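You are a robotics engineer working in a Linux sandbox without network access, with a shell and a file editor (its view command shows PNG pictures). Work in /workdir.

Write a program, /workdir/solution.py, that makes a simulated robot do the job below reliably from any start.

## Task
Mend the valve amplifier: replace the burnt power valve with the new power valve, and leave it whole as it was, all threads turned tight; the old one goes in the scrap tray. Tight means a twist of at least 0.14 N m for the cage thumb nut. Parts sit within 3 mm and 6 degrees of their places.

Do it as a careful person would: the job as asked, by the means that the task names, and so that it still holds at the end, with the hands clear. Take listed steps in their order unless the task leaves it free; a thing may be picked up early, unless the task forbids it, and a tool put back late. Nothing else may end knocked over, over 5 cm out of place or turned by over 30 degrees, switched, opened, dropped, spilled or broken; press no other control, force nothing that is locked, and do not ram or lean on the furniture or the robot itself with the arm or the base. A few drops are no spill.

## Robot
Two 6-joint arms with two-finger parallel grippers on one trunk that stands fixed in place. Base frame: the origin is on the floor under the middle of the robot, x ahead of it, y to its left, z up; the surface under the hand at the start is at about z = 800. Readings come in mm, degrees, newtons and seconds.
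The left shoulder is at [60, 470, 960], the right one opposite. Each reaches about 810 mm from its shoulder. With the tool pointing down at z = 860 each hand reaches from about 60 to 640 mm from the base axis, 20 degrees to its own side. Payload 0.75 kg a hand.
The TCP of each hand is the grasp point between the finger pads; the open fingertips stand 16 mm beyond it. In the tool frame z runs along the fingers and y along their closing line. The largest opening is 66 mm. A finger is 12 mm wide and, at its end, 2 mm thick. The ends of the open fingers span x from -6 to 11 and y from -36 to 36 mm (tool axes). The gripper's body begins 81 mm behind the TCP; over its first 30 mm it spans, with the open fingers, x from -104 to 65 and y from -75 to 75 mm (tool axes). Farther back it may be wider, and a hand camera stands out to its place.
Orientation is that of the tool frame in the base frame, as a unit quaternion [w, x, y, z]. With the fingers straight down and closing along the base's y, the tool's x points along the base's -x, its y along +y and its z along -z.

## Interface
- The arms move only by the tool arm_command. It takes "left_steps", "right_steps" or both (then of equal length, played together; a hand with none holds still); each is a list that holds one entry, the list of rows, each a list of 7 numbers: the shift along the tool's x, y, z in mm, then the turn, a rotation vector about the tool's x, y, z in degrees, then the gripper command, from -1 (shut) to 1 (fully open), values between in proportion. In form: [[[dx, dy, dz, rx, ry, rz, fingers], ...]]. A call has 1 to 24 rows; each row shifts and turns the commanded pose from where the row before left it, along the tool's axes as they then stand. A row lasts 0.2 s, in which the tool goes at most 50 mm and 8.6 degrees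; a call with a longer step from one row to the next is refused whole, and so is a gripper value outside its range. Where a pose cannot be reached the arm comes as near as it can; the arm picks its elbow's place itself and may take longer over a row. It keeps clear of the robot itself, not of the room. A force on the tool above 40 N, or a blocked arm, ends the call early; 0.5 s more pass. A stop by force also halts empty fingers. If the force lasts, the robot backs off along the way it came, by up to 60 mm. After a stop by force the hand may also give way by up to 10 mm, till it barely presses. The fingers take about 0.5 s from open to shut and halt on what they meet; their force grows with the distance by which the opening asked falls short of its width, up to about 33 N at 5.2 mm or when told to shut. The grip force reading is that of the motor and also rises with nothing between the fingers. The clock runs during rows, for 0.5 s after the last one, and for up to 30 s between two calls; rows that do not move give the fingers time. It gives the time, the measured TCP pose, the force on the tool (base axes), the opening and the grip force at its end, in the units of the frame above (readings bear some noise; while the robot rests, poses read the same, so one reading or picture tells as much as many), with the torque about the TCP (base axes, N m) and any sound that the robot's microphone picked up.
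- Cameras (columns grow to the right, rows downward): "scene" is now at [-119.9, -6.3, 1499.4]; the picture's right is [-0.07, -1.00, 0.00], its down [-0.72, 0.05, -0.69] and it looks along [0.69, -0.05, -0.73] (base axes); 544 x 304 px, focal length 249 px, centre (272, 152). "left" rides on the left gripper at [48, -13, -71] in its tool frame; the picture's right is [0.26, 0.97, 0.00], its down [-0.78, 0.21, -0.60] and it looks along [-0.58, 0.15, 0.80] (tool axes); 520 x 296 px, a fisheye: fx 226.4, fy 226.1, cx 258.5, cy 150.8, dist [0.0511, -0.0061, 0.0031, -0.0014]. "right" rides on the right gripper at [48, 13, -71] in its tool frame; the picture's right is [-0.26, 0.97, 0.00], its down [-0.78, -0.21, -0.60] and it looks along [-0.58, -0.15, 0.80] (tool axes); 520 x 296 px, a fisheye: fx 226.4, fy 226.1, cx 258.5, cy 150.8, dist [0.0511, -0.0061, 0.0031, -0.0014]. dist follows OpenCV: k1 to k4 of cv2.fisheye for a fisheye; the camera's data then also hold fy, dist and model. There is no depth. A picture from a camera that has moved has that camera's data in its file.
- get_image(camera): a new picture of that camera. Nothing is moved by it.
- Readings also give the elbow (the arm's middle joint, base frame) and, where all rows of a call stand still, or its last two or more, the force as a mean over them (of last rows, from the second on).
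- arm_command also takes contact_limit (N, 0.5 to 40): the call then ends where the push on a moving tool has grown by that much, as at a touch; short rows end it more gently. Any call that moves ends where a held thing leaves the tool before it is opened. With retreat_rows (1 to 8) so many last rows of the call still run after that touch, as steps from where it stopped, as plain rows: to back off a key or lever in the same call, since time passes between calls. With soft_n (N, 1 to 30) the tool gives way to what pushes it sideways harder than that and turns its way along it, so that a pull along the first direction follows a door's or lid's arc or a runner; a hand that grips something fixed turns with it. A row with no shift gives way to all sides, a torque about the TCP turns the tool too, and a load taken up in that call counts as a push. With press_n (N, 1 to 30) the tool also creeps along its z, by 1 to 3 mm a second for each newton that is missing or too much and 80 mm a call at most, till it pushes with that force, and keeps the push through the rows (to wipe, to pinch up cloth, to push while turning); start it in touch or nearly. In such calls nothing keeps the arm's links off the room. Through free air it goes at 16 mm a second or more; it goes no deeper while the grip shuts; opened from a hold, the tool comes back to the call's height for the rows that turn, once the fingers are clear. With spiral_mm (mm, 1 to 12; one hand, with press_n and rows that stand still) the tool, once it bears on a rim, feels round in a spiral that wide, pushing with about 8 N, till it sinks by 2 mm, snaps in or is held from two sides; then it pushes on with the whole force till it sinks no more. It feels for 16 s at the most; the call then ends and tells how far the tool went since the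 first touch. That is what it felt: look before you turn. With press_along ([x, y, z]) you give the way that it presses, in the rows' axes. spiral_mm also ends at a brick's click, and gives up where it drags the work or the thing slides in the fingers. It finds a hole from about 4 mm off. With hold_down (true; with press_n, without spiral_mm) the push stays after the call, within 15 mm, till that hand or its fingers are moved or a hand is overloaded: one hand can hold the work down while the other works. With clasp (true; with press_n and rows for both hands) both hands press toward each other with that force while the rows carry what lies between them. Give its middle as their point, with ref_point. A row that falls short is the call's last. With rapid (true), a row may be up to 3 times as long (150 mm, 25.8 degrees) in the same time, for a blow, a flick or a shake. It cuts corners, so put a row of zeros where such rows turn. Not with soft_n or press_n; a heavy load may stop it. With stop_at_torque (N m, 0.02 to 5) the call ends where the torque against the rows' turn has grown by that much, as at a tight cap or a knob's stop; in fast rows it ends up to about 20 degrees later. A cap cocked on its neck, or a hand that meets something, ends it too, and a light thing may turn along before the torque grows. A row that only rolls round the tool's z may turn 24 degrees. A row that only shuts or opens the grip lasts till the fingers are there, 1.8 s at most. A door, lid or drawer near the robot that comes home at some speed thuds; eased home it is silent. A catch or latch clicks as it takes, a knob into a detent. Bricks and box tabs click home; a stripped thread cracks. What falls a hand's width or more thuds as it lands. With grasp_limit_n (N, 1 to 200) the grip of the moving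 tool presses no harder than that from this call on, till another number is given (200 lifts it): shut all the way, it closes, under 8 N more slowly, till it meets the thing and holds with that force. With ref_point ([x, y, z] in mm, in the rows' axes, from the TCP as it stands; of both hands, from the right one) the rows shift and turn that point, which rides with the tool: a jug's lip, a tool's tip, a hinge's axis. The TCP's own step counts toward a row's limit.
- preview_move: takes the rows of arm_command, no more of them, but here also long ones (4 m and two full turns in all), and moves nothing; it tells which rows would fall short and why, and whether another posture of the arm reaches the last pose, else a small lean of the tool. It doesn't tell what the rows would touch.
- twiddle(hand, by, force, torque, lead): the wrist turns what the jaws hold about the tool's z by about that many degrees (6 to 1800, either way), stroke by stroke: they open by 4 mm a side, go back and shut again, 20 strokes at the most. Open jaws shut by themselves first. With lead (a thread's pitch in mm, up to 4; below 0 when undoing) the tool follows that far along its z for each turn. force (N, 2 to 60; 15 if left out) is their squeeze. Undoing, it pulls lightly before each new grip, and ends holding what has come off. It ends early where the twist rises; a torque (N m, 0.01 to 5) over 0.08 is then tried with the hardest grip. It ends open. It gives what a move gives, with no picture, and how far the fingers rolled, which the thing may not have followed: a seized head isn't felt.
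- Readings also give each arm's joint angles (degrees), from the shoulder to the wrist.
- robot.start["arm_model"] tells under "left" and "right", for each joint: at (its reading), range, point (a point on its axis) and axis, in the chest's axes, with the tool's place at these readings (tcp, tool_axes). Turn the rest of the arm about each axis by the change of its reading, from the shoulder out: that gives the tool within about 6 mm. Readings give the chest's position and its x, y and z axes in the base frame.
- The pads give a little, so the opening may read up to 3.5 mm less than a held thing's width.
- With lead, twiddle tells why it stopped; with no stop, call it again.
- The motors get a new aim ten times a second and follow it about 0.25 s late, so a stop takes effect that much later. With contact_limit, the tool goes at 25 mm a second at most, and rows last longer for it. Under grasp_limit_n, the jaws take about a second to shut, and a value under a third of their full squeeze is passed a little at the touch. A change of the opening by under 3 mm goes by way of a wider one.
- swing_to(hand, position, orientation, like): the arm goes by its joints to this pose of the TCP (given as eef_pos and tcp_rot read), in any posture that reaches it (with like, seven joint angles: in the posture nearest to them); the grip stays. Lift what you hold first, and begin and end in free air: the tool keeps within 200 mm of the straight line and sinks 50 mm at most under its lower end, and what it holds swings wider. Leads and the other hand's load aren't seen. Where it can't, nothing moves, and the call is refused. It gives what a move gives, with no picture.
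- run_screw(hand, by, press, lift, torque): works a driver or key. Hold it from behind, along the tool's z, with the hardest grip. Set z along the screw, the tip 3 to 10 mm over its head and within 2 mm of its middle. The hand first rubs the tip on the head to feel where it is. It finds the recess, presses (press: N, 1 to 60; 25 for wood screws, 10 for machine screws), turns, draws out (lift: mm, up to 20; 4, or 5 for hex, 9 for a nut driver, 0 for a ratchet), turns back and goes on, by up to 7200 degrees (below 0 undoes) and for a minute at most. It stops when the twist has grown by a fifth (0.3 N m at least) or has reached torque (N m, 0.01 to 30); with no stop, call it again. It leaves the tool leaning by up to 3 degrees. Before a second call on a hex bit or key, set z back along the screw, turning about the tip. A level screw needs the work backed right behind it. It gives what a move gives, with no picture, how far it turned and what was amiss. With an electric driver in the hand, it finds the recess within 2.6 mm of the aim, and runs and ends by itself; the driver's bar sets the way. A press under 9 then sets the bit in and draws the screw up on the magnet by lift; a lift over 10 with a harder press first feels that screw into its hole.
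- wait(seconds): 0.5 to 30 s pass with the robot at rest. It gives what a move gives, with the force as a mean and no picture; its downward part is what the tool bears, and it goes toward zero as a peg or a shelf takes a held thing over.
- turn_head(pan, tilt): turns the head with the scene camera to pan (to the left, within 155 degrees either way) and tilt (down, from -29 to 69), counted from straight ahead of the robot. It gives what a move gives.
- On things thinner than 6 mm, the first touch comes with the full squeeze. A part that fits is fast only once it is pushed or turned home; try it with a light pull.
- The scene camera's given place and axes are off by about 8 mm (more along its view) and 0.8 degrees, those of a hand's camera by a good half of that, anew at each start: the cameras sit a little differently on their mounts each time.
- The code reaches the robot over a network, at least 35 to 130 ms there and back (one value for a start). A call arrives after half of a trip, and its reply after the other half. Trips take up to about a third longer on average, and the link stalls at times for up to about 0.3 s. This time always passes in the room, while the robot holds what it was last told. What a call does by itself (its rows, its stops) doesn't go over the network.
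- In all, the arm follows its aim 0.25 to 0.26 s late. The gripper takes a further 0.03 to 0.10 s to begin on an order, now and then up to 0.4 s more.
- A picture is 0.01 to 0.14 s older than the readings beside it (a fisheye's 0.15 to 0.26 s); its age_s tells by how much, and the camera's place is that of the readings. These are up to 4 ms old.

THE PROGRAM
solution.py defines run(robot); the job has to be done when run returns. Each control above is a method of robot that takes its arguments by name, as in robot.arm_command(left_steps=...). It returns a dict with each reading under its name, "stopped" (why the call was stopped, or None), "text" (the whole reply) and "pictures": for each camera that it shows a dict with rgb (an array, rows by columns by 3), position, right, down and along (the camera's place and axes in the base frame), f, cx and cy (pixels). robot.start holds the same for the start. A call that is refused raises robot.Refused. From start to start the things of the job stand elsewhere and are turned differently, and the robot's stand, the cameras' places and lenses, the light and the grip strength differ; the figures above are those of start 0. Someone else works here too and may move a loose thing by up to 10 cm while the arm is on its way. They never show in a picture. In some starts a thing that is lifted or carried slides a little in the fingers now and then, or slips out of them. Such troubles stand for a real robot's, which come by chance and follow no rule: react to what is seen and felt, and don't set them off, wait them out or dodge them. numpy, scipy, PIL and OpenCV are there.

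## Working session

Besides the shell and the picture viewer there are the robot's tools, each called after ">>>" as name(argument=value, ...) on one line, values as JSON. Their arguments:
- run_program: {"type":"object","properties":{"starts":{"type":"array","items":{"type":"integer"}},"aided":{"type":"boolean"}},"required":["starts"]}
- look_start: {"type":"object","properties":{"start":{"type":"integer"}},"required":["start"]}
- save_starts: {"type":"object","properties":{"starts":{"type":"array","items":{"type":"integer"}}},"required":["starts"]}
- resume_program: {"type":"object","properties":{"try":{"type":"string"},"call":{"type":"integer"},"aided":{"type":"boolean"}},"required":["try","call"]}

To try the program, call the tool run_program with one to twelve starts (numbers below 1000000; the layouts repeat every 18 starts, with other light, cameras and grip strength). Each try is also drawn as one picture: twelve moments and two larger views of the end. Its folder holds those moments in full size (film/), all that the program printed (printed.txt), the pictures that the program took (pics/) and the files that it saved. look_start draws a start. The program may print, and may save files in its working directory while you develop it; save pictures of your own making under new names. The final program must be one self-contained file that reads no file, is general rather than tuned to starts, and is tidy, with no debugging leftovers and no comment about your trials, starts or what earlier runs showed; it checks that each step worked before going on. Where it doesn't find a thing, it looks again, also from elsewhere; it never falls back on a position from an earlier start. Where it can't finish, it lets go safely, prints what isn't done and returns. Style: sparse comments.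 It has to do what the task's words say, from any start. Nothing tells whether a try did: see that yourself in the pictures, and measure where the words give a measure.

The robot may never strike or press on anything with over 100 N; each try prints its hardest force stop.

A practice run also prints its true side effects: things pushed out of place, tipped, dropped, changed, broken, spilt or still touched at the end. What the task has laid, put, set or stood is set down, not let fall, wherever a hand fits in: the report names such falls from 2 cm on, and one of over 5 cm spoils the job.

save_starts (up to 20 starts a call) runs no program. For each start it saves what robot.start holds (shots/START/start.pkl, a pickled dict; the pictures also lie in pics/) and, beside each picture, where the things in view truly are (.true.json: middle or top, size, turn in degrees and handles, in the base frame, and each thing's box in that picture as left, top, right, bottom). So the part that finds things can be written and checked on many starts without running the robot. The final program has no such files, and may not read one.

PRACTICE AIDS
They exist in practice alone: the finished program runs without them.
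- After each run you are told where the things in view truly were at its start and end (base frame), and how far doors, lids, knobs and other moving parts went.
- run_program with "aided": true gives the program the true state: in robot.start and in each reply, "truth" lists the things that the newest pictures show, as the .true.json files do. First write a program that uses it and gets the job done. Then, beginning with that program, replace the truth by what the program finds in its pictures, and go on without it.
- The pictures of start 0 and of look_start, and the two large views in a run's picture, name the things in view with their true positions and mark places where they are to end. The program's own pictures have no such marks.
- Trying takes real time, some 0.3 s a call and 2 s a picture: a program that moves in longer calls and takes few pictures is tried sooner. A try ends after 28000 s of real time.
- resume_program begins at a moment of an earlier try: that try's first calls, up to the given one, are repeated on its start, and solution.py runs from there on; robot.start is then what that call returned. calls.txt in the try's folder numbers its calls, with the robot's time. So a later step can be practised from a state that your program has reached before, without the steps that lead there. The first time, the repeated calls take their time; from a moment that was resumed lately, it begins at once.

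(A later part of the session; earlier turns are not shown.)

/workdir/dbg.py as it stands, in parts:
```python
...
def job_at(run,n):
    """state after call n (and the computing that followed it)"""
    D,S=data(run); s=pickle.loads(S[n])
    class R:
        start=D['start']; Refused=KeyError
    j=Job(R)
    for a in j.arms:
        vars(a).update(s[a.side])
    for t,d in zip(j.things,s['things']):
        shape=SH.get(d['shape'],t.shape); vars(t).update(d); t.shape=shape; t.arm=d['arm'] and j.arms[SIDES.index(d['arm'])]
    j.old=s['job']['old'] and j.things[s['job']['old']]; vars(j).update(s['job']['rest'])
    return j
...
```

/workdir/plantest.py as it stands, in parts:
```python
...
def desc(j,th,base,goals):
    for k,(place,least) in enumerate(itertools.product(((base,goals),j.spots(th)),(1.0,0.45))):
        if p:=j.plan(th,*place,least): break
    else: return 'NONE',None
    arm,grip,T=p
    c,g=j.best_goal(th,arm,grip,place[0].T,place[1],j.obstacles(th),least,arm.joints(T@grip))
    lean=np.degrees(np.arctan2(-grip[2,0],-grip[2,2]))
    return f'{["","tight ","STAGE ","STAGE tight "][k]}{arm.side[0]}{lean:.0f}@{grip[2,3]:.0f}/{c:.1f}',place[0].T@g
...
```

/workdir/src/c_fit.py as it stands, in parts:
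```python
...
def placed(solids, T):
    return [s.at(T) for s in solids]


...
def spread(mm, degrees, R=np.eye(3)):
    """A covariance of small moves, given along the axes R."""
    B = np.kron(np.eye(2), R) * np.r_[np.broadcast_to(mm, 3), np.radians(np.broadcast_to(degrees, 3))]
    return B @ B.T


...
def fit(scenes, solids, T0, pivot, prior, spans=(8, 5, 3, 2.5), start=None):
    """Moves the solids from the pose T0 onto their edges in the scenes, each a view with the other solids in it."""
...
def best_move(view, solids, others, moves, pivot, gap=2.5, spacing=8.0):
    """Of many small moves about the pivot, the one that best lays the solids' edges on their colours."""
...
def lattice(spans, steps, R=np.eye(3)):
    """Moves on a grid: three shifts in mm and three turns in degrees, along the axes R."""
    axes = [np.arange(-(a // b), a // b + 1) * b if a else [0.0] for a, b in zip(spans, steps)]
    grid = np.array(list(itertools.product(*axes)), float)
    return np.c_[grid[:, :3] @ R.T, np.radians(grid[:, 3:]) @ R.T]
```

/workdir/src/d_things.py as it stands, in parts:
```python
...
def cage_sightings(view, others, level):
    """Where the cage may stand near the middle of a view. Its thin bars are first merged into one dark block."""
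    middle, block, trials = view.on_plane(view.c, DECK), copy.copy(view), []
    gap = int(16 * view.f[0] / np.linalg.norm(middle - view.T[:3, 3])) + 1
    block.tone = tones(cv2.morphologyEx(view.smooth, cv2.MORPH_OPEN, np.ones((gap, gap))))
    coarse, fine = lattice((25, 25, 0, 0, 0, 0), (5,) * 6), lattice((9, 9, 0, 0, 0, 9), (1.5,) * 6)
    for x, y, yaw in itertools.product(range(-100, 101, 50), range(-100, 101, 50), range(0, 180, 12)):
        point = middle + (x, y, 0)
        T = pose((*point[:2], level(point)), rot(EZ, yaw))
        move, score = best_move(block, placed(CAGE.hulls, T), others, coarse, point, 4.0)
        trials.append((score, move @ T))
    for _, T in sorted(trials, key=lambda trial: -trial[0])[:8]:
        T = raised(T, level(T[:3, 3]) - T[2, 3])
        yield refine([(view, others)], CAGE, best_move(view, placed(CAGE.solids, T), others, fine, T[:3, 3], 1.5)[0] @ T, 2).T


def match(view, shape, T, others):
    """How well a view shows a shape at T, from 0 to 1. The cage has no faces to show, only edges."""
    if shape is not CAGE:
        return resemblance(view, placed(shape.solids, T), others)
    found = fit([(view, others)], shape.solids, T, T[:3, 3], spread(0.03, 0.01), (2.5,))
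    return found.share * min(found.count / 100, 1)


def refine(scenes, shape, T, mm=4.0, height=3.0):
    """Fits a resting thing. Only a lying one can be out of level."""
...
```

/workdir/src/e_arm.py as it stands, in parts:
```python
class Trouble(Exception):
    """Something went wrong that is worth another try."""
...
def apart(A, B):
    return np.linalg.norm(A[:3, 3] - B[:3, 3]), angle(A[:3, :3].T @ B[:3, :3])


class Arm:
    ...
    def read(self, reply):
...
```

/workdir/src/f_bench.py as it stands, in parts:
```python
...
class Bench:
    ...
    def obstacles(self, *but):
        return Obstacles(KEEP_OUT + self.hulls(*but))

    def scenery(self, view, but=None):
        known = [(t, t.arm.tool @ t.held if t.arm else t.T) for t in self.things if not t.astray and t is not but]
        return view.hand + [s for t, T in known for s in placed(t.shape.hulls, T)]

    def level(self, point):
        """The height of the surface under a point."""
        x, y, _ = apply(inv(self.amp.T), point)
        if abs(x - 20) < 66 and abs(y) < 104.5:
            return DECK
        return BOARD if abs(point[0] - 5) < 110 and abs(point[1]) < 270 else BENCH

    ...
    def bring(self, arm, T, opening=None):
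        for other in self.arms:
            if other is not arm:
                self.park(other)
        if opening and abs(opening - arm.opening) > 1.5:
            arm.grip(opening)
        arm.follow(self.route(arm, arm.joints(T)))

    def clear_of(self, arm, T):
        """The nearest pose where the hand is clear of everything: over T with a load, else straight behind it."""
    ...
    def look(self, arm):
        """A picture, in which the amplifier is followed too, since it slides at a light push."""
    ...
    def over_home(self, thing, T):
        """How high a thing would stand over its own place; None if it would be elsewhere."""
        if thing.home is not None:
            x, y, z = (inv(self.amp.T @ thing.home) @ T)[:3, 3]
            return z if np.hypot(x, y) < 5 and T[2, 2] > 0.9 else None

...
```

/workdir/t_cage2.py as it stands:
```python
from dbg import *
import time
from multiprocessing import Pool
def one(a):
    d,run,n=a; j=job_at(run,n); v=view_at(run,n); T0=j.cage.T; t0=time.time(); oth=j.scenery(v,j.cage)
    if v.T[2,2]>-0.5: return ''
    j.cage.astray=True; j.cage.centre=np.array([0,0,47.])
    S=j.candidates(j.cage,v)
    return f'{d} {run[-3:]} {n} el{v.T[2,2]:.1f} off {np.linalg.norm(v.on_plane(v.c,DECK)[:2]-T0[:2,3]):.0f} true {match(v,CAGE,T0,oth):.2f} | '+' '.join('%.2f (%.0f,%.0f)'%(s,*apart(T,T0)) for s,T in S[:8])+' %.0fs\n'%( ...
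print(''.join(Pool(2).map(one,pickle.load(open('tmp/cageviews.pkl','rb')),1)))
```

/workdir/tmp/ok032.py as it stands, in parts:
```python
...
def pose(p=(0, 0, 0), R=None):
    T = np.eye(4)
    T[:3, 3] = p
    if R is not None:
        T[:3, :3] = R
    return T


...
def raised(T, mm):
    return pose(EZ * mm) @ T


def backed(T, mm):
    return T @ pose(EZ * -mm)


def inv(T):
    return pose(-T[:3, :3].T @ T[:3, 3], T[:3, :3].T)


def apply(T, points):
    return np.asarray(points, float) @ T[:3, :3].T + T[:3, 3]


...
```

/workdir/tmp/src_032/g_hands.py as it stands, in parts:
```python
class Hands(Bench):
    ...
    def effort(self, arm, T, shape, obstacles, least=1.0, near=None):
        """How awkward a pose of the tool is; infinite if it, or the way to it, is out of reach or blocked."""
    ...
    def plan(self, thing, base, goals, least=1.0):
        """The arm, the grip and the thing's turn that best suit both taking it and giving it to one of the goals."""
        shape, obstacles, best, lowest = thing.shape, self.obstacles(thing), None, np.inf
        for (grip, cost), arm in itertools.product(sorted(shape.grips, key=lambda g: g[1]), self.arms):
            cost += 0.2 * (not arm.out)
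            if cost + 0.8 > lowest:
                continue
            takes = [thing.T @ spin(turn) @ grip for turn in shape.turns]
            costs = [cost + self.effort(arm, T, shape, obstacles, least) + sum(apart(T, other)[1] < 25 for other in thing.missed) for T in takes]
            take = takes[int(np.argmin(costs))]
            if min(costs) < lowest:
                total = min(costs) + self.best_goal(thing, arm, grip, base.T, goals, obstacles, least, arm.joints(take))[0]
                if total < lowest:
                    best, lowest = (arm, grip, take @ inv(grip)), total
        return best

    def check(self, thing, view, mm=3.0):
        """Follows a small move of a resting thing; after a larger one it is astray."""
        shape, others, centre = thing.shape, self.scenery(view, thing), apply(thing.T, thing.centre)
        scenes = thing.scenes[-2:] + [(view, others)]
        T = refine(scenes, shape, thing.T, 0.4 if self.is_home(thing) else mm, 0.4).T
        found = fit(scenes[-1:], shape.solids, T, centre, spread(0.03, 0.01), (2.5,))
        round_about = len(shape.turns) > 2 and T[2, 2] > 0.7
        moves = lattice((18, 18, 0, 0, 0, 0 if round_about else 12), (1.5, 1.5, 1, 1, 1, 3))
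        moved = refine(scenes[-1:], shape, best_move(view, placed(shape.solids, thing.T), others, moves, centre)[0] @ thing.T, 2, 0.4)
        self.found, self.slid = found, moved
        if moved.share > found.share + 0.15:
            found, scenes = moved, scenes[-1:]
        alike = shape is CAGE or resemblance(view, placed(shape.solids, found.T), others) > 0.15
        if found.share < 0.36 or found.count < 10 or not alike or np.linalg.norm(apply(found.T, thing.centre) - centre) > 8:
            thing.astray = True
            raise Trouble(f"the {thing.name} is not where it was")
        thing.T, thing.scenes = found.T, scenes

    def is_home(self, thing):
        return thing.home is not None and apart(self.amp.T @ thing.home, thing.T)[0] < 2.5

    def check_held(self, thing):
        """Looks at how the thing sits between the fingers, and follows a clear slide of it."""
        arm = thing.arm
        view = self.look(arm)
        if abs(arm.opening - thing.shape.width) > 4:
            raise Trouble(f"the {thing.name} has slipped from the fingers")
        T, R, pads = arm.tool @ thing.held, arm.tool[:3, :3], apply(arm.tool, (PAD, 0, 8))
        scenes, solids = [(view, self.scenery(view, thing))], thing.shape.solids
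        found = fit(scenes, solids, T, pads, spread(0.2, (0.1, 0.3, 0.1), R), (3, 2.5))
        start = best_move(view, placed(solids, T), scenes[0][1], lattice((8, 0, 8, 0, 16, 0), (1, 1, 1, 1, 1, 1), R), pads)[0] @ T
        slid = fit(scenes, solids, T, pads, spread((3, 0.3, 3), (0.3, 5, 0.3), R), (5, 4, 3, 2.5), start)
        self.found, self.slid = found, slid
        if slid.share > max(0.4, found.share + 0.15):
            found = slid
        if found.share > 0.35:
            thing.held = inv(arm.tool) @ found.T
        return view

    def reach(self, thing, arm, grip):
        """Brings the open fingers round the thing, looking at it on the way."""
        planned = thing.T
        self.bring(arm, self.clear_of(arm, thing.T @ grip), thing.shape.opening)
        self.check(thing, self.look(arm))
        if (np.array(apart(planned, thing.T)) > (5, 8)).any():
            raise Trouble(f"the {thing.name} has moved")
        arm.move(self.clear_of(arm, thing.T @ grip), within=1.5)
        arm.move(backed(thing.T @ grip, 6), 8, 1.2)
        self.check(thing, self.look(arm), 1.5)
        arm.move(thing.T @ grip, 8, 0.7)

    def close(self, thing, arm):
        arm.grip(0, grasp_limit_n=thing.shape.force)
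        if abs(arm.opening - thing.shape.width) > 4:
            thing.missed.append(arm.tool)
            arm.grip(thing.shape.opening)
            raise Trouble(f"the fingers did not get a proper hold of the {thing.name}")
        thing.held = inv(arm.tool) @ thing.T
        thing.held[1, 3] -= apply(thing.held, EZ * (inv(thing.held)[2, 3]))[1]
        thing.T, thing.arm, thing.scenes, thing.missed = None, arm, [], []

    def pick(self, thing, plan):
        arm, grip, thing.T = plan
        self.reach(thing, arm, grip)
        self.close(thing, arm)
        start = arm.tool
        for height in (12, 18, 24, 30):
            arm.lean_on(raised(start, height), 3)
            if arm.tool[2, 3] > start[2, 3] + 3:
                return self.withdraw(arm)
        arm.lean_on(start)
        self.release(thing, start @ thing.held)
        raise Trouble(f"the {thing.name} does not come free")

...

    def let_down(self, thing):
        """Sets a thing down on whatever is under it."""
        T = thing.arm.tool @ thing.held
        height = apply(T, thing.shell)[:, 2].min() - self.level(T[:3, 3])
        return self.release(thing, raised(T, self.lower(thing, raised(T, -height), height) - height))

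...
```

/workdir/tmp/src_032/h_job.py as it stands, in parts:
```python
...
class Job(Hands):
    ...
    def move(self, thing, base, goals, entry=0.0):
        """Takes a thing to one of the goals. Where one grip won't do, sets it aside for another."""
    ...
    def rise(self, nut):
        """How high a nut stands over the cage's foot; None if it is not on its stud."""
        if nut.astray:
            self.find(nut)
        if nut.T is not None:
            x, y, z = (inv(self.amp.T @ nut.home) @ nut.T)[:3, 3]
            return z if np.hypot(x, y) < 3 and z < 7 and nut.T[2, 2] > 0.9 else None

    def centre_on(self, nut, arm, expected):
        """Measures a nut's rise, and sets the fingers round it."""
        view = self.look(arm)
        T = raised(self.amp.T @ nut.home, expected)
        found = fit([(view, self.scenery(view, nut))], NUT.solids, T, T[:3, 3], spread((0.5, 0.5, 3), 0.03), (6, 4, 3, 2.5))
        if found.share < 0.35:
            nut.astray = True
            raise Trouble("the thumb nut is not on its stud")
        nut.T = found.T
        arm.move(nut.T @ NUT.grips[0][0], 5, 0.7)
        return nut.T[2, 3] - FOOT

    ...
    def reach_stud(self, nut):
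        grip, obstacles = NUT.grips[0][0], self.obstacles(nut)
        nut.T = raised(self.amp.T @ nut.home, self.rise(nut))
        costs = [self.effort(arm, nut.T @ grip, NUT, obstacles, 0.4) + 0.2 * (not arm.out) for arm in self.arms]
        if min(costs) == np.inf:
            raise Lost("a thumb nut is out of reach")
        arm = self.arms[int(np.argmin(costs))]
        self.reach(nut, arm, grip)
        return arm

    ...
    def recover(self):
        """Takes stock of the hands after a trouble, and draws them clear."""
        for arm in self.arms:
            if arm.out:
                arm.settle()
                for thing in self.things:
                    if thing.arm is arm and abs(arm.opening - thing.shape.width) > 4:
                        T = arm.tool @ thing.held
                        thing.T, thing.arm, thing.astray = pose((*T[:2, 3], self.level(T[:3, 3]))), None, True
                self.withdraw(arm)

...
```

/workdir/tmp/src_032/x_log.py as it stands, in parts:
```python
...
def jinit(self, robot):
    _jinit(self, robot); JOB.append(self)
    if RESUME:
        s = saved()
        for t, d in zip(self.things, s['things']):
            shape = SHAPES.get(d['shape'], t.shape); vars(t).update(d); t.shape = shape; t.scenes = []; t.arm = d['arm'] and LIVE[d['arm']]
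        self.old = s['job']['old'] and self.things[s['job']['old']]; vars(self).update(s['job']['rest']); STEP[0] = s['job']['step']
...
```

```bash
cd /workdir && export OMP_NUM_THREADS=1 && python3 - <<'E'
s=open('src/d_things.py').read()
s=s.replace('''    coarse, fine = lattice((25, 25, 0, 0, 0, 0), (5,) * 6), lattice((9, 9, 0, 0, 0, 9), (1.5,) * 6)
''','''    coarse = lattice((25, 25, 0, 0, 0, 0), (5,) * 6)
''')
s=s.replace('''        T = raised(T, level(T[:3, 3]) - T[2, 3])
''','''        T, fine = raised(T, level(T[:3, 3]) - T[2, 3]), lattice((8, 50, 0, 0, 0, 8), (2,) * 6, T[:3, :3])
''').replace('trial[0])[:8]:','trial[0])[:5]:')
open('src/d_things.py','w').write(s)

s=open('src/g_hands.py').read()
old=s[s.index('    def check(self'):s.index('    def check_held')]
new='''    def check(self, thing, view, mm=3.0):
        """Follows a small move of a resting thing; after a larger one it is astray."""
        shape, others, centre = thing.shape, self.scenery(view, thing), apply(thing.T, thing.centre)
        scenes = thing.scenes[-2:] + [(view, others)]
        T = refine(scenes, shape, thing.T, mm if self.over_home(thing, thing.T) is None else 0.4, 0.4).T
        found = fit(scenes[-1:], shape.solids, T, centre, spread(0.03, 0.01), (2.5,))
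        round_about = len(shape.turns) > 2 and T[2, 2] > 0.7
        moves = lattice((18, 18, 0, 0, 0, 0 if round_about else 12), (1.5, 1.5, 1, 1, 1, 3))
        moved = refine(scenes[-1:], shape, best_move(view, placed(shape.solids, thing.T), others, moves, centre)[0] @ thing.T, 2, 0.4)
        self.found, self.slid = found, moved
        if moved.share > found.share + 0.15:
            found, scenes = moved, scenes[-1:]
        least = 0.2 if found.share > 0.36 and found.count >= 10 else 0.45
        if match(view, shape, found.T, others) < least or np.linalg.norm(apply(found.T, thing.centre) - centre) > 8:
            thing.astray = True
            raise Trouble(f"the {thing.name} is not where it was")
        thing.T, thing.scenes = found.T, scenes

'''
s=s.replace(old,new)
old=s[s.index('    def reach(self'):s.index('    def close(')]
new='''    def reach(self, thing, arm, grip, least):
        """Brings the open fingers round the thing, looking at it on the way."""
        planned = thing.T
        self.bring(arm, self.clear_of(arm, thing.T @ grip), thing.shape.opening)
        self.check(thing, self.look(arm))
        blocked = self.effort(arm, thing.T @ grip, thing.shape, self.obstacles(thing), least - 0.15) == np.inf
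        if blocked or (np.array(apart(planned, thing.T)) > (5, 8)).any():
            raise Trouble(f"the {thing.name} has moved")
        thing.missed.append(thing.T @ grip)
        arm.move(self.clear_of(arm, thing.T @ grip), within=1.5)
        arm.move(backed(thing.T @ grip, 6), 8, 1.2)
        self.check(thing, self.look(arm), 1.5)
        arm.move(thing.T @ grip, 8, 0.7)

'''
s=s.replace(old,new)
s=s.replace('''            thing.missed.append(arm.tool)
''','')
s=s.replace('''        arm, grip, thing.T = plan
        self.reach(thing, arm, grip)''','''        arm, grip, thing.T, least = plan
        self.reach(thing, arm, grip, least)''')
s=s.replace('(arm, grip, take @ inv(grip)), total','(arm, grip, take @ inv(grip), least), total')
s=s.replace('missed','tried')
open('src/g_hands.py','w').write(s)
s=open('src/f_bench.py').read().replace('missed','tried'); open('src/f_bench.py','w').write(s)

s=open('src/h_job.py').read()
old=s[s.index('        if nut.T is not None:\n            x, y, z'):s.index('    def centre_on')]
new='''        return None if nut.arm else self.over_home(nut, nut.T)

'''
s=s.replace(old,new)
s=s.replace('self.reach(nut, arm, grip)','self.reach(nut, arm, grip, 0.4)')
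s=s.replace('''                        T = arm.tool @ thing.held
                        thing.T, thing.arm, thing.astray = pose((*T[:2, 3], self.level(T[:3, 3]))), None, True''','''                        T = arm.tool @ thing.held
                        thing.T, thing.arm, thing.astray = raised(T, -self.height(thing, T)), None, True''')
open('src/h_job.py','w').write(s)
s=open('src/g_hands.py').read()
s=s.replace('''        height = apply(T, thing.shell)[:, 2].min() - self.level(T[:3, 3])
''','''        height = self.height(thing, T)
''')
s=s.replace('''    def let_down(self''','''    def height(self, thing, T):
        return apply(T, thing.shell)[:, 2].min() - self.level(T[:3, 3])

    def let_down(self''')
open('src/g_hands.py','w').write(s)
E
sed -i 's/arm,grip,T=p$/arm,grip,T,_=p/' plantest.py; sed -i "s/vars(t).update(d); t.shape=shape;/d.pop('centre',0); vars(t).update(d); t.shape=shape;/" dbg.py; sed -i "s/shape = SHAPES.get(d\['shape'\], t.shape); vars(t).update(d);/shape = SHAPES.get(d['shape'], t.shape); d.pop('centre', 0); vars(t).update(d);/" src/x_log.py; python3 t_cage2.py | head -13; grep -n "step" runs/032_start243/notes.txt | cut -c1-70; grep -n "step" runs/032_start320/notes.txt | cut -c1-70
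```

```text
117 243 343 el-0.8 off 44 true 0.52 |  2s
128 184 387 el-1.0 off 11 true 0.69 |  2s
129 339 424 el-1.0 off 16 true 0.73 |  2s
136 377 454 el-0.9 off 24 true 0.62 | 0.49 (11,0) 2s
149 243 266 el-0.8 off 68 true 0.69 |  2s
150 243 340 el-0.8 off 70 true 0.71 | 0.64 (7,0) 2s
162 184 383 el-1.0 off 34 true 0.67 |  2s
165 184 298 el-1.0 off 40 true 0.72 |  2s
165 390 293 el-0.8 off 78 true 0.68 |  2s
166 339 300 el-1.0 off 41 true 0.71 |  2s
166 339 419 el-1.0 off 42 true 0.73 |  2s
170 377 295 el-0.9 off 49 true 0.68 | 0.69 (0,0) 0.46 (29,0) 2s
170 377 450 el-0.9 off 48 true 0.63 | 0.64 (0,0) 0.63 (0,0) 2s
1:== [0] t=0 step 0 find the amplifier
4:== [54] t=127 step 1 find the scrap tray
10:== [60] t=138 step 2 find the new valve
17:== [71] t=163 step 3 take a thumb nut off
52:== [158] t=384 step 4 take a thumb nut off
87:== [244] t=606 step 5 lift the cage off
104:== [266] t=644 step 6 tell which valve is burnt
106:== [268] t=648 step 7 put the burnt valve in the tray
129:== [304] t=724 step 8 fit the new valve
148:== [336] t=783 step 9 put the cage back
166:== [365] t=834 step 10 screw a thumb nut on tight
204:== [511] t=1206 step 11 screw a thumb nut on tight
1:== [0] t=0 step 0 find the amplifier
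4:== [54] t=133 step 1 find the scrap tray
10:== [60] t=145 step 2 find the new valve
19:== [73] t=175 step 3 take a thumb nut off
50:== [157] t=406 step 4 take a thumb nut off
82:== [244] t=634 step 5 lift the cage off
99:== [273] t=690 step 6 tell which valve is burnt
101:== [275] t=696 step 7 put the burnt valve in the tray
124:== [307] t=769 step 8 fit the new valve
143:== [342] t=831 step 9 put the cage back
161:== [380] t=898 step 10 screw a thumb nut on tight
194:== [489] t=1156 step 11 screw a thumb nut on tight
```

```bash
cd /workdir && ls && ls src tmp | head -100 && wc -l src/*.py solution.py && cat build.sh
```

```text
__pycache__
ampfit.py
ampfit2.py
amptest.py
boardtest.py
build.sh
bundle.py
bundle0.py
bundle2.py
bundle3.py
bundle4.py
cagefit.py
dbg.py
dettest.py
dev.py
fingerfit.py
fingerfit2.py
kin.py
lag.py
lag2.py
mont.py
motion.py
old
pics
plantest.py
replay.py
runs
shapefit.py
shapefit2.py
shots
solution.py
src
start0
t.py
t_12.py
t_12b.py
t_cage.py
t_cage2.py
t_cast.py
t_check.py
t_force.py
t_mosaic.py
t_plate.py
t_punch.py
t_punch2.py
t_punch3.py
t_slides.py
t_tray.py
tmp
tr2.py
tr3.py
trueread.py
up.py
src:
a_base.py
b_cam.py
c_fit.py
d_things.py
e_arm.py
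f_bench.py
g_hands.py
h_job.py
x_arm0.py
x_common.py
x_exp1.py
x_exp10.py
x_exp11.py
x_exp12.py
x_exp13.py
x_exp2.py
x_exp3.py
x_exp4.py
x_exp5.py
x_exp6.py
x_exp7.py
x_exp8.py
x_exp9.py
x_log.py
x_old_things.py
x_peck.py
x_survey.py
x_survey2.py

tmp:
R.pkl
a.png
amp.pkl
b.png
bundle.pkl
bundle2.pkl
bundle3.pkl
c.png
cageviews.pkl
fing.pkl
first_ok.py
m0.png
m1.png
m2.png
ok027.py
ok032.py
src_027
src_032
trueread.pkl
views016.pkl
   131 src/a_base.py
    52 src/b_cam.py
   277 src/c_fit.py
   164 src/d_things.py
   172 src/e_arm.py
   256 src/f_bench.py
   178 src/g_hands.py
   274 src/h_job.py
    40 src/x_arm0.py
    20 src/x_common.py
    26 src/x_exp1.py
    12 src/x_exp10.py
    26 src/x_exp11.py
    33 src/x_exp12.py
    19 src/x_exp13.py
    53 src/x_exp2.py
    29 src/x_exp3.py
    36 src/x_exp4.py
    26 src/x_exp5.py
    45 src/x_exp6.py
    43 src/x_exp7.py
    29 src/x_exp8.py
    12 src/x_exp9.py
   117 src/x_log.py
    30 src/x_old_things.py
    13 src/x_peck.py
    27 src/x_survey.py
    24 src/x_survey2.py
  1583 solution.py
  3747 total
#!/bin/sh
# usage: build.sh parts...
cd /workdir/src; cat a_base.py b_cam.py c_fit.py d_things.py e_arm.py $(for p in "$@"; do echo $p.py; done) > ../solution.py; cd ..; python3 -m py_compile solution.py
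```

```bash
cd /workdir && cat src/a_base.py src/b_cam.py src/c_fit.py
```

```text
import copy
import itertools
from collections import namedtuple
from functools import partial

import cv2
import numpy as np
from scipy import ndimage
from scipy.linalg import block_diag
from scipy.spatial import ConvexHull
from scipy.spatial.transform import Rotation

SIDES = ("left", "right")
DOWN = np.diag([-1.0, 1.0, -1.0])
EX, EY, EZ = np.eye(3)


def unit(v):
    return np.asarray(v, float) / np.linalg.norm(v)


def rot(axis, degrees):
    return Rotation.from_rotvec(unit(axis) * np.radians(degrees)).as_matrix()


def exp(w):
    return cv2.Rodrigues(np.asarray(w, float))[0]


def log(R):
    return Rotation.from_matrix(R).as_rotvec()


def angle(R):
    return np.degrees(np.linalg.norm(log(R)))


def pose(p=(0, 0, 0), R=None):
    T = np.eye(4)
    T[:3, 3] = p
    if R is not None:
        T[:3, :3] = R
    return T


def spin(degrees, axis=EZ):
    return pose(R=rot(axis, degrees))


def raised(T, mm):
    return pose(EZ * mm) @ T


def backed(T, mm):
    return T @ pose(EZ * -mm)


def inv(T):
    return pose(-T[:3, :3].T @ T[:3, 3], T[:3, :3].T)


def apply(T, points):
    return np.asarray(points, float) @ T[:3, :3].T + T[:3, 3]


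def blend(A, B, t):
    return pose(A[:3, 3] + t * (B[:3, 3] - A[:3, 3]), A[:3, :3] @ exp(t * log(A[:3, :3].T @ B[:3, :3])))


def wrap(a):
    return (np.asarray(a) + 180.0) % 360.0 - 180.0


class Kinematics:
    """A yaw joint, two pitch joints and a ball wrist; angles in degrees."""

    UPPER, OFFSET, FORE, TOOL = 300.0, 60.0, 300.0, 199.7

    def __init__(self, model, chest):
        used = [0, 1, 3, 4, 5, 6]
        self.shoulder = np.array(model["point"][1]) + chest
        self.sign = np.sign(model["axis"][0][2])
        self.low, self.high = np.array(model["range"])[used].T

    def frames(self, q):
        s = self.sign
        R1 = exp(EZ * np.radians(s * q[0]))
        R2 = R1 @ exp(EY * np.radians(q[1]))
        R3 = R2 @ exp(EY * np.radians(q[2]))
        R4 = R3 @ exp(EZ * np.radians(s * q[3]))
        R5 = R4 @ exp(EY * np.radians(q[4]))
        R6 = R5 @ exp(EZ * np.radians(s * q[5]))
        elbow = self.shoulder + R2 @ [self.OFFSET, 0, self.UPPER]
        wrist = elbow + R3[:, 2] * self.FORE
        points = np.array([self.shoulder, self.shoulder, elbow, wrist, wrist, wrist])
        axes = np.array([s * EZ, R1[:, 1], R1[:, 1], s * R3[:, 2], R4[:, 1], s * R5[:, 2]])
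        return pose(wrist + R6[:, 2] * self.TOOL, R6), points, axes

    def forward(self, q):
        return self.frames(q)[0]

    def jacobian(self, q):
        T, points, axes = self.frames(q)
        return np.vstack([np.cross(axes, T[:3, 3] - points).T, axes.T])

    def inverse(self, T, near=None):
        """The joint angles for T, in the wrist posture of near; None if out of reach."""
        s = self.sign
        w = T[:3, 3] - T[:3, 2] * self.TOOL - self.shoulder
        upper, d = np.hypot(self.UPPER, self.OFFSET), np.linalg.norm(w)
        c = (d * d - upper ** 2 - self.FORE ** 2) / (2 * upper * self.FORE)
        if abs(c) >= 1:
            return None
        bend, skew = np.arccos(c), np.arctan2(self.OFFSET, self.UPPER)
        yaw = np.arctan2(w[1], w[0])
        pitch = np.arctan2(np.hypot(w[0], w[1]), w[2]) - np.arctan2(self.FORE * np.sin(bend), upper + self.FORE * c) - skew
        M = (exp(EZ * yaw) @ exp(EY * (pitch + bend + skew))).T @ T[:3, :3]
        a, b, c = np.degrees([np.arctan2(M[1, 2], M[0, 2]), np.arccos(np.clip(M[2, 2], -1, 1)), np.arctan2(M[2, 1], -M[2, 0])])
        first = np.degrees([s * yaw, pitch, bend + skew])
        q, flipped = np.r_[first, s * a, b, s * c], np.r_[first, wrap(s * a + 180), -b, wrap(s * c + 180)]
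        if near is None:
            return q
        for option in (q, flipped):
            option[3:] = near[3:] + wrap(option[3:] - near[3:])
        return min((q, flipped), key=lambda option: np.abs(option - near)[3:].sum())

    def margin(self, q):
        """Degrees left to the nearest joint limit or stretched posture."""
        if q is None:
            return -99.0
        return min((q - self.low).min(), (self.high - q).min(), q[2] - 24, abs(q[4]) - 8)


class View:
    """A picture with its lens; T is the camera's pose (x right, y down, z along)."""

    def __init__(self, picture):
        self.rgb = picture["rgb"].astype(np.float32)
        self.f = np.array([picture["f"], picture.get("fy", picture["f"])])
        self.c = np.array([picture["cx"], picture["cy"]])
        self.dist = np.array(picture["dist"]) if picture.get("model") == "fisheye" else None
        axes = np.array([picture["right"], picture["down"], picture["along"]]).T
        self.T = pose(picture["position"], Rotation.from_matrix(axes).as_matrix())
        self.size = np.array(self.rgb.shape[1::-1])
        self.smooth = cv2.GaussianBlur(self.rgb, (0, 0), 0.7)
        self.light = cv2.GaussianBlur((self.rgb / 255) ** 2.2, (0, 0), 0.6)
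        self.tone = tones(self.smooth)
        wood = wood_tone(self.rgb)
        self.cast = np.float32((4.9, 0, 0) if wood is None else wood - (0, 0.3, -0.4))

    def shows(self, pixels):
        inside = ((pixels > 2) & (pixels < self.size - 3)).all(-1)
        return inside if self.dist is None else inside & (((pixels - self.c) ** 2).sum(-1) < (1.1 * self.f[0]) ** 2)

    def bend(self, theta):
        t = theta * theta
        k = self.dist
        return theta * (1 + t * (k[0] + t * (k[1] + t * (k[2] + t * k[3]))))

    def lens(self, P):
        if self.dist is None:
            return P[..., :2] / np.maximum(P[..., 2:], 1e-6) * self.f + self.c
        r = np.hypot(P[..., 0], P[..., 1]) + 1e-9
        theta = np.arctan2(r, P[..., 2])
        scale = (self.bend(np.minimum(theta, 1.4)) + np.maximum(theta - 1.4, 0)) / r
        return P[..., :2] * scale[..., None] * self.f + self.c

    def project(self, points):
        return self.lens(apply(inv(self.T), points))

    def rays(self, pixels):
        m = (np.asarray(pixels, float) - self.c) / self.f
        r = np.linalg.norm(m, axis=-1, keepdims=True) + 1e-9
        if self.dist is None:
            theta = np.arctan(r)
        else:
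            grid = np.linspace(0, 1.45, 400)
            theta = np.interp(r, self.bend(grid), grid)
        return np.concatenate([m / r * np.sin(theta), np.cos(theta)], -1) @ self.T[:3, :3].T

    def on_plane(self, pixels, z):
        d = self.rays(pixels)
        return self.T[:3, 3] + d * ((z - self.T[2, 3]) / np.minimum(d[..., 2:], -1e-3))


# Surface colours as bounds on (log brightness, log red/green, log blue/green), with bare wood at (0, 0.3, -0.4).
COLOURS = {
    "blue": ((-1.5, -1.2, 0.02), (0.3, -0.14, 0.7)),
    "cream": ((-0.9, -0.08, -0.36), (1.0, 0.16, 0.0)),
    "wood": ((-0.9, 0.17, -0.62), (0.6, 0.5, -0.22)),
    "dark": ((-4.0, -0.1, -0.28), (-0.55, 0.22, 0.3)),
    "shade": ((-4.0, -0.3, -0.8), (-0.55, 0.6, 0.4)),
    "grey": ((-2.0, -0.1, -0.3), (1.0, 0.19, 0.2)),
    "steel": ((-2.0, -0.1, -0.3), (-0.1, 0.22, 0.2)),
    "brass": ((-1.1, 0.08, -1.5), (0.7, 0.5, -0.55)),
    "red": ((-2.2, 0.62, -0.52), (0.2, 2.0, 0.3)),
    "maroon": ((-2.2, 0.48, -0.4), (-0.5, 0.9, 0.1)),
    "smoke": ((-3.0, 0.1, -0.4), (-0.7, 0.36, 0.1)),
    "white": ((-0.1, -0.05, -0.2), (1.0, 0.14, 0.2)),
}
NAMES = list(COLOURS)
SOFTNESS = np.array([0.2, 0.07, 0.07], np.float32)


def tones(rgb):
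    l = np.log(rgb + 12.0)
    return np.stack([l[..., 1], l[..., 0] - l[..., 1], l[..., 2] - l[..., 1]], -1)


def likeness(tone, low, high):
    excess = np.maximum(np.maximum(low - tone, tone - high), 0) / SOFTNESS
    return np.exp(-0.5 * (excess ** 2).sum(-1))


def wood_tone(rgb):
    """The tone of the bench, which fills most of any picture taken downward."""
    t = tones(cv2.blur(rgb, (3, 3))[::2, ::2]).reshape(-1, 3)
    t = t[(t[:, 0] > 4.1) & (t[:, 0] < 5.45) & (t[:, 1] - t[:, 2] > 0.38) & (t[:, 1] < 0.6) & (t[:, 2] > -0.85)]
    return np.median(t, 0) if len(t) > 300 else None


class Solid:
    """The convex hull of some points, grown by a radius."""

    def __init__(self, points, colour, radius=0.0, weight=1.0):
        self.points, self.colour, self.radius, self.weight = np.array(points, float), colour, radius, weight
        planes = ConvexHull(self.points).equations
        self.planes = planes[np.unique(planes.round(4), axis=0, return_index=True)[1]]

    def at(self, T):
        other = copy.copy(self)
        other.points, other.planes = apply(T, self.points), self.planes @ inv(T)
        return other

    def hit(self, eye, rays):
        gap = self.planes[:, :3] @ eye + self.planes[:, 3] - 0.6 * self.radius
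        slope = rays @ self.planes[:, :3].T
        t = -gap / np.where(slope == 0, 1e-12, slope)
        near, far = np.where(slope < 0, t, 0).max(1), np.where(slope >= 0, t, np.inf).min(1)
        return np.where(near < far, near, np.inf)

    def outline(self, eye, step):
        """Points of the silhouette, about step radians apart, and their outward normals."""
        d = self.points - eye
        face = self.planes[np.argmax(self.planes[:, :3] @ eye + self.planes[:, 3]), :3]
        depth = -d @ face
        if depth.min() < 0.5:
            return np.zeros((0, 3)), np.zeros((0, 3))
        across = np.linalg.svd(face[None])[2][1:]
        a = d[ConvexHull(d @ across.T / depth[:, None]).vertices]
        b = np.roll(a, -1, 0)
        normals = np.cross(a, b)
        arcs = np.arctan2(np.linalg.norm(normals, axis=1), (a * b).sum(1))
        normals /= np.linalg.norm(normals, axis=1, keepdims=True) + 1e-12
        normals *= -np.sign((normals @ d.mean(0)).sum())
        ends = np.cumsum(arcs)
        s = np.arange(step / 2, ends[-1], step)
        k = np.searchsorted(ends, s)
        before, after = s - ends[k] + arcs[k], ends[k] - s
        wa, wb = np.sin(after) / np.linalg.norm(a[k], axis=1), np.sin(before) / np.linalg.norm(b[k], axis=1)
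        P = (a[k] * wa[:, None] + b[k] * wb[:, None]) / (wa + wb)[:, None]
        sharp = (normals * np.roll(normals, 1, 0)).sum(1) < 0.8
        keep = ~(sharp[k] & (before < 0.007)) & ~(np.roll(sharp, -1)[k] & (after < 0.007))
        return (eye + P + self.radius * normals[k])[keep], normals[k][keep]


def box(x, y, z, colour=None, radius=0.0, weight=1.0):
    spans = [(a + radius, b - radius) for a, b in (x, y, z)]
    return Solid(list(itertools.product(*spans)), colour, radius, weight)


def ring(r, z, x=0.0, y=0.0, n=24):
    a = np.arange(n) * 2 * np.pi / n
    return np.c_[x + r * np.cos(a), y + r * np.sin(a), np.full(n, float(z))]


def drum(r, z, colour=None, x=0.0, y=0.0, weight=1.0, n=24):
    return Solid(np.vstack([ring(r, h, x, y, n) for h in z]), colour, 0.0, weight)


def dome(r, z, colour, weight=1.0):
    rings = [ring(r * np.cos(t), z[1] - r + r * np.sin(t), n=16) for t in (0, 0.4, 0.8, 1.15, 1.45)]
    return Solid(np.vstack([ring(r, z[0], n=16)] + rings), colour, 0.0, weight)


def shell(solids, step):
    """Points all over the solids' surfaces."""
    points = [s.points for s in solids]
    for s in solids:
        for corners in s.points[ConvexHull(s.points).simplices]:
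            n = int(np.ptp(corners, axis=0).max() / step * 1.5) + 1
            points.append(np.array([(i, j, n - i - j) for i in range(n + 1) for j in range(n + 1 - i)]) @ corners / n)
    points = np.vstack(points)
    first = np.unique((points / step).round(), axis=0, return_index=True)[1]
    return points[np.union1d(first, np.arange(sum(len(s.points) for s in solids)))]


def placed(solids, T):
    return [s.at(T) for s in solids]


def sample(image, pixels):
    flat = pixels.reshape(len(pixels), -1, 2).astype(np.float32)
    return cv2.remap(image, flat, None, cv2.INTER_LINEAR, borderMode=cv2.BORDER_REPLICATE).reshape(pixels.shape[:-1] + image.shape[2:])


Edges = namedtuple("Edges", "points normals inner outer weight owner")


def visible_edges(view, solids, others, spacing=4.0):
    """Silhouette points of the solids that nothing hides, with the colours on their two sides."""
    eye, pixel = view.T[:3, 3], 1 / view.f[0]
    found = [s.outline(eye, spacing * pixel) if s.weight else (np.zeros((0, 3)),) * 2 for s in solids]
    P, N = (np.vstack(part) for part in zip(*found))
    owner = np.repeat(np.arange(len(solids)), [len(p) for p, _ in found])
    keep = view.shows(view.project(P))
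    P, N, owner = P[keep], N[keep], owner[keep]
    distance = np.linalg.norm(P - eye, axis=1)
    rays = (P - eye) / distance[:, None]
    everything, index = solids + others, np.arange(len(P))
    probes = np.vstack([rays - 2 * pixel * N, rays + 2.5 * pixel * N])
    depth = np.array([s.hit(eye, probes) for s in everything]).reshape(len(everything), 2, len(P))
    depth[owner, 0, index] = np.minimum(depth[owner, 0, index], distance) - 0.3
    depth[owner, 1, index] = np.inf
    colours = np.array([NAMES.index(s.colour) if s.colour else -1 for s in everything])
    behind = depth[:, 1].min(0)
    inner, outer = colours[owner], np.where(np.isfinite(behind), colours[depth[:, 1].argmin(0)], -1)
    keep = (depth[:, 0].argmin(0) == owner) & (behind > distance - 6) & (inner != outer)
    weight = np.array([s.weight for s in solids])[owner]
    return Edges(*(a[keep] for a in (P, N, inner, outer, weight, owner)))


def profiles_3d(view, edges, steps):
    reach = np.linalg.norm(edges.points - view.T[:3, 3], axis=1) / view.f[0]
    return edges.points[:, None] + edges.normals[:, None] * (reach[:, None] * steps)[..., None]


def fits_colours(edges, inside, outside):
    low, high = (np.array([c[i] for c in COLOURS.values()], np.float32)[:, None] for i in (0, 1))
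    own, spilt = (likeness(tone, low[edges.inner], high[edges.inner]) for tone in (inside, outside))
    behind, through = (likeness(tone, low[edges.outer], high[edges.outer]) for tone in (outside, inside))
    score = own * (1 - 0.85 * spilt) * np.where(edges.outer[:, None] < 0, 0.7, np.maximum(behind, 0.25))
    # Against the mat an edge shows even in deep shade.
    return np.maximum(score, 0.6 * (edges.outer[:, None] == NAMES.index("blue")) * behind * (1 - through))


def find_edges(view, edges, span):
    """How many pixels outward each edge really lies, and how well it shows."""
    steps = np.arange(-span - 2.5, span + 2.6, 0.5)
    pixels = view.project(profiles_3d(view, edges, steps))
    colour = sample(view.smooth, pixels)
    tone = tones(colour) - view.cast
    change = np.linalg.norm(colour[:, 6:-4] - colour[:, 4:-6], axis=2)
    level = colour[:, 5:-5].sum(2) / 3 + 25
    peak = np.zeros(change.shape, bool)
    peak[:, 1:-1] = (change[:, 1:-1] >= change[:, :-2]) & (change[:, 1:-1] > change[:, 2:])
    quality = peak * fits_colours(edges, tone[:, :-10], tone[:, 10:]) * np.clip(change / level / 0.12, 0, 1) ** 2
    quality *= view.shows(pixels[:, 5:-5])
    k = np.argmax(quality * np.sqrt(change) * np.exp(-0.5 * (steps[5:-5] / span) ** 2), 1)
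    i = np.arange(len(k))
    light = sample(view.light, pixels[i[:, None], k[:, None] + np.arange(11)])
    rise = np.diff(light, axis=1)
    slope = np.maximum((rise * rise[:, 3:7].sum(1, keepdims=True)).sum(2), 0) + 1e-12
    slope = np.maximum(slope - 0.5 * slope.max(1, keepdims=True), 0)
    return steps[5:-5][k] + slope @ np.arange(-2.25, 2.3, 0.5) / slope.sum(1), quality[i, k]


def twist(x, pivot):
    R = exp(x[3:])
    return pose(pivot + x[:3] - R @ pivot, R)


def edge_rows(view, edges, pivot):
    scale = view.f[0] / np.linalg.norm(edges.points - view.T[:3, 3], axis=1)
    return np.c_[edges.normals, np.cross(edges.points - pivot, edges.normals)] * scale[:, None]


def spread(mm, degrees, R=np.eye(3)):
    """A covariance of small moves, given along the axes R."""
    B = np.kron(np.eye(2), R) * np.r_[np.broadcast_to(mm, 3), np.radians(np.broadcast_to(degrees, 3))]
    return B @ B.T


def move_about(D, pivot):
    return np.r_[apply(D, pivot) - pivot, log(D[:3, :3])]


Fit = namedtuple("Fit", "T share count total cov")


def fit(scenes, solids, T0, pivot, prior, spans=(8, 5, 3, 2.5), start=None):
    """Moves the solids from the pose T0 onto their edges in the scenes, each a view with the other solids in it."""
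    stiffness = np.linalg.inv(prior)
    x = np.zeros(6) if start is None else move_about(start @ inv(T0), pivot)
    for span in spans:
        body = placed(solids, twist(x, pivot) @ T0)
        rows = []
        for view, others in scenes:
            edges = visible_edges(view, body, others)
            if len(edges.points):
                rows.append(np.c_[edge_rows(view, edges, pivot + x[:3]), np.array(find_edges(view, edges, span)).T, edges.weight])
        if not rows:
            return Fit(T0, 0.0, 0, 0, prior)
        rows = np.vstack(rows)
        # Close up, a pixel is finer than the shapes are known.
        grain = np.maximum(0.6 * np.linalg.norm(rows[:, :3], axis=1), 1)
        J, offset, quality, weight = rows[:, :6] / grain[:, None], rows[:, 6] / grain, rows[:, 7], rows[:, 8]
        step = np.zeros(6)
        for width in np.geomspace(span, max(0.5, span / 6), 6):
            w = weight * quality / (1 + ((offset - J @ step) / width) ** 2) ** 2 / max(1.0, span / 3) ** 2
            H = J.T @ (J * w[:, None]) + stiffness
            step = np.linalg.solve(H, J.T @ (w * offset) - stiffness @ x)
        x = np.r_[x[:3] + step[:3], log(exp(step[3:]) @ exp(x[3:]))]
    good = (np.abs(offset - J @ step) < 1.0) & (quality > 0.2)
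    return Fit(twist(x, pivot) @ T0, np.average(good, weights=weight), int(good.sum()), len(good), np.linalg.inv(H))


def best_move(view, solids, others, moves, pivot, gap=2.5, spacing=8.0):
    """Of many small moves about the pivot, the one that best lays the solids' edges on their colours."""
    edges = visible_edges(view, solids, others, spacing)
    if len(edges.points) < 6:
        return np.eye(4), 0.0
    scores = []
    for chunk in np.array_split(moves, len(moves) // 1000 + 1):
        turn = view.T[:3, :3].T @ Rotation.from_rotvec(chunk[:, 3:]).as_matrix()
        shift = apply(inv(view.T), pivot + chunk[:, :3])
        points = profiles_3d(view, edges, np.array([-gap, gap])) - pivot
        inside, outside = (view.lens(np.einsum("kij,nj->nki", turn, points[:, s]) + shift) for s in (0, 1))
        score = fits_colours(edges, *(sample(view.tone, p) - view.cast for p in (inside, outside)))
        scores.append(edges.weight @ (score * view.shows(inside)) / (edges.weight.sum() + 2))
    scores = np.concatenate(scores)
    return twist(moves[scores.argmax()], pivot), scores.max()


def resemblance(view, solids, others):
    """How well the picture's colours fill the solids, and how little the first one's colour spills round it."""
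    corners, eye = view.project(np.vstack([s.points for s in solids])), view.T[:3, 3]
    low, high = corners.min(0), corners.max(0)
    rim = 0.15 * np.ptp(view.project(solids[0].points), axis=0).max() + 2
    pixels = np.stack(np.meshgrid(*np.linspace(low - rim, high + rim, 48).T), -1).reshape(-1, 2)
    rays, tone = view.rays(pixels), sample(view.tone, pixels[:, None])[:, 0] - view.cast
    depth = np.array([s.hit(eye, rays) for s in solids])
    owner = np.where(np.isfinite(depth.min(0)), depth.argmin(0), -1)
    clear = view.shows(pixels)
    for other in others:
        front = other.hit(eye, rays)
        clear &= ~np.where(owner < 0, np.isfinite(front) & (other.colour == solids[0].colour), front < depth.min(0) - 8)
    fill = [likeness(tone, *np.float32(COLOURS[s.colour])) for s in solids]
    own = clear & (owner == 0)
    spilt = fill[0][clear & (owner < 0)].sum()
    score = fill[0][own].sum() / (own.sum() + spilt + 0.3 * (~clear & (owner == 0)).sum() + 1)
    rest = [fill[k][clear & (owner == k)] for k in range(1, len(solids))]
    return score * (sum(part.sum() for part in rest) + 4) / (sum(map(len, rest)) + 8) if rest else score ** 2


def lattice(spans, steps, R=np.eye(3)):
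    """Moves on a grid: three shifts in mm and three turns in degrees, along the axes R."""
    axes = [np.arange(-(a // b), a // b + 1) * b if a else [0.0] for a, b in zip(spans, steps)]
    grid = np.array(list(itertools.product(*axes)), float)
    return np.c_[grid[:, :3] @ R.T, np.radians(grid[:, 3:]) @ R.T]
```

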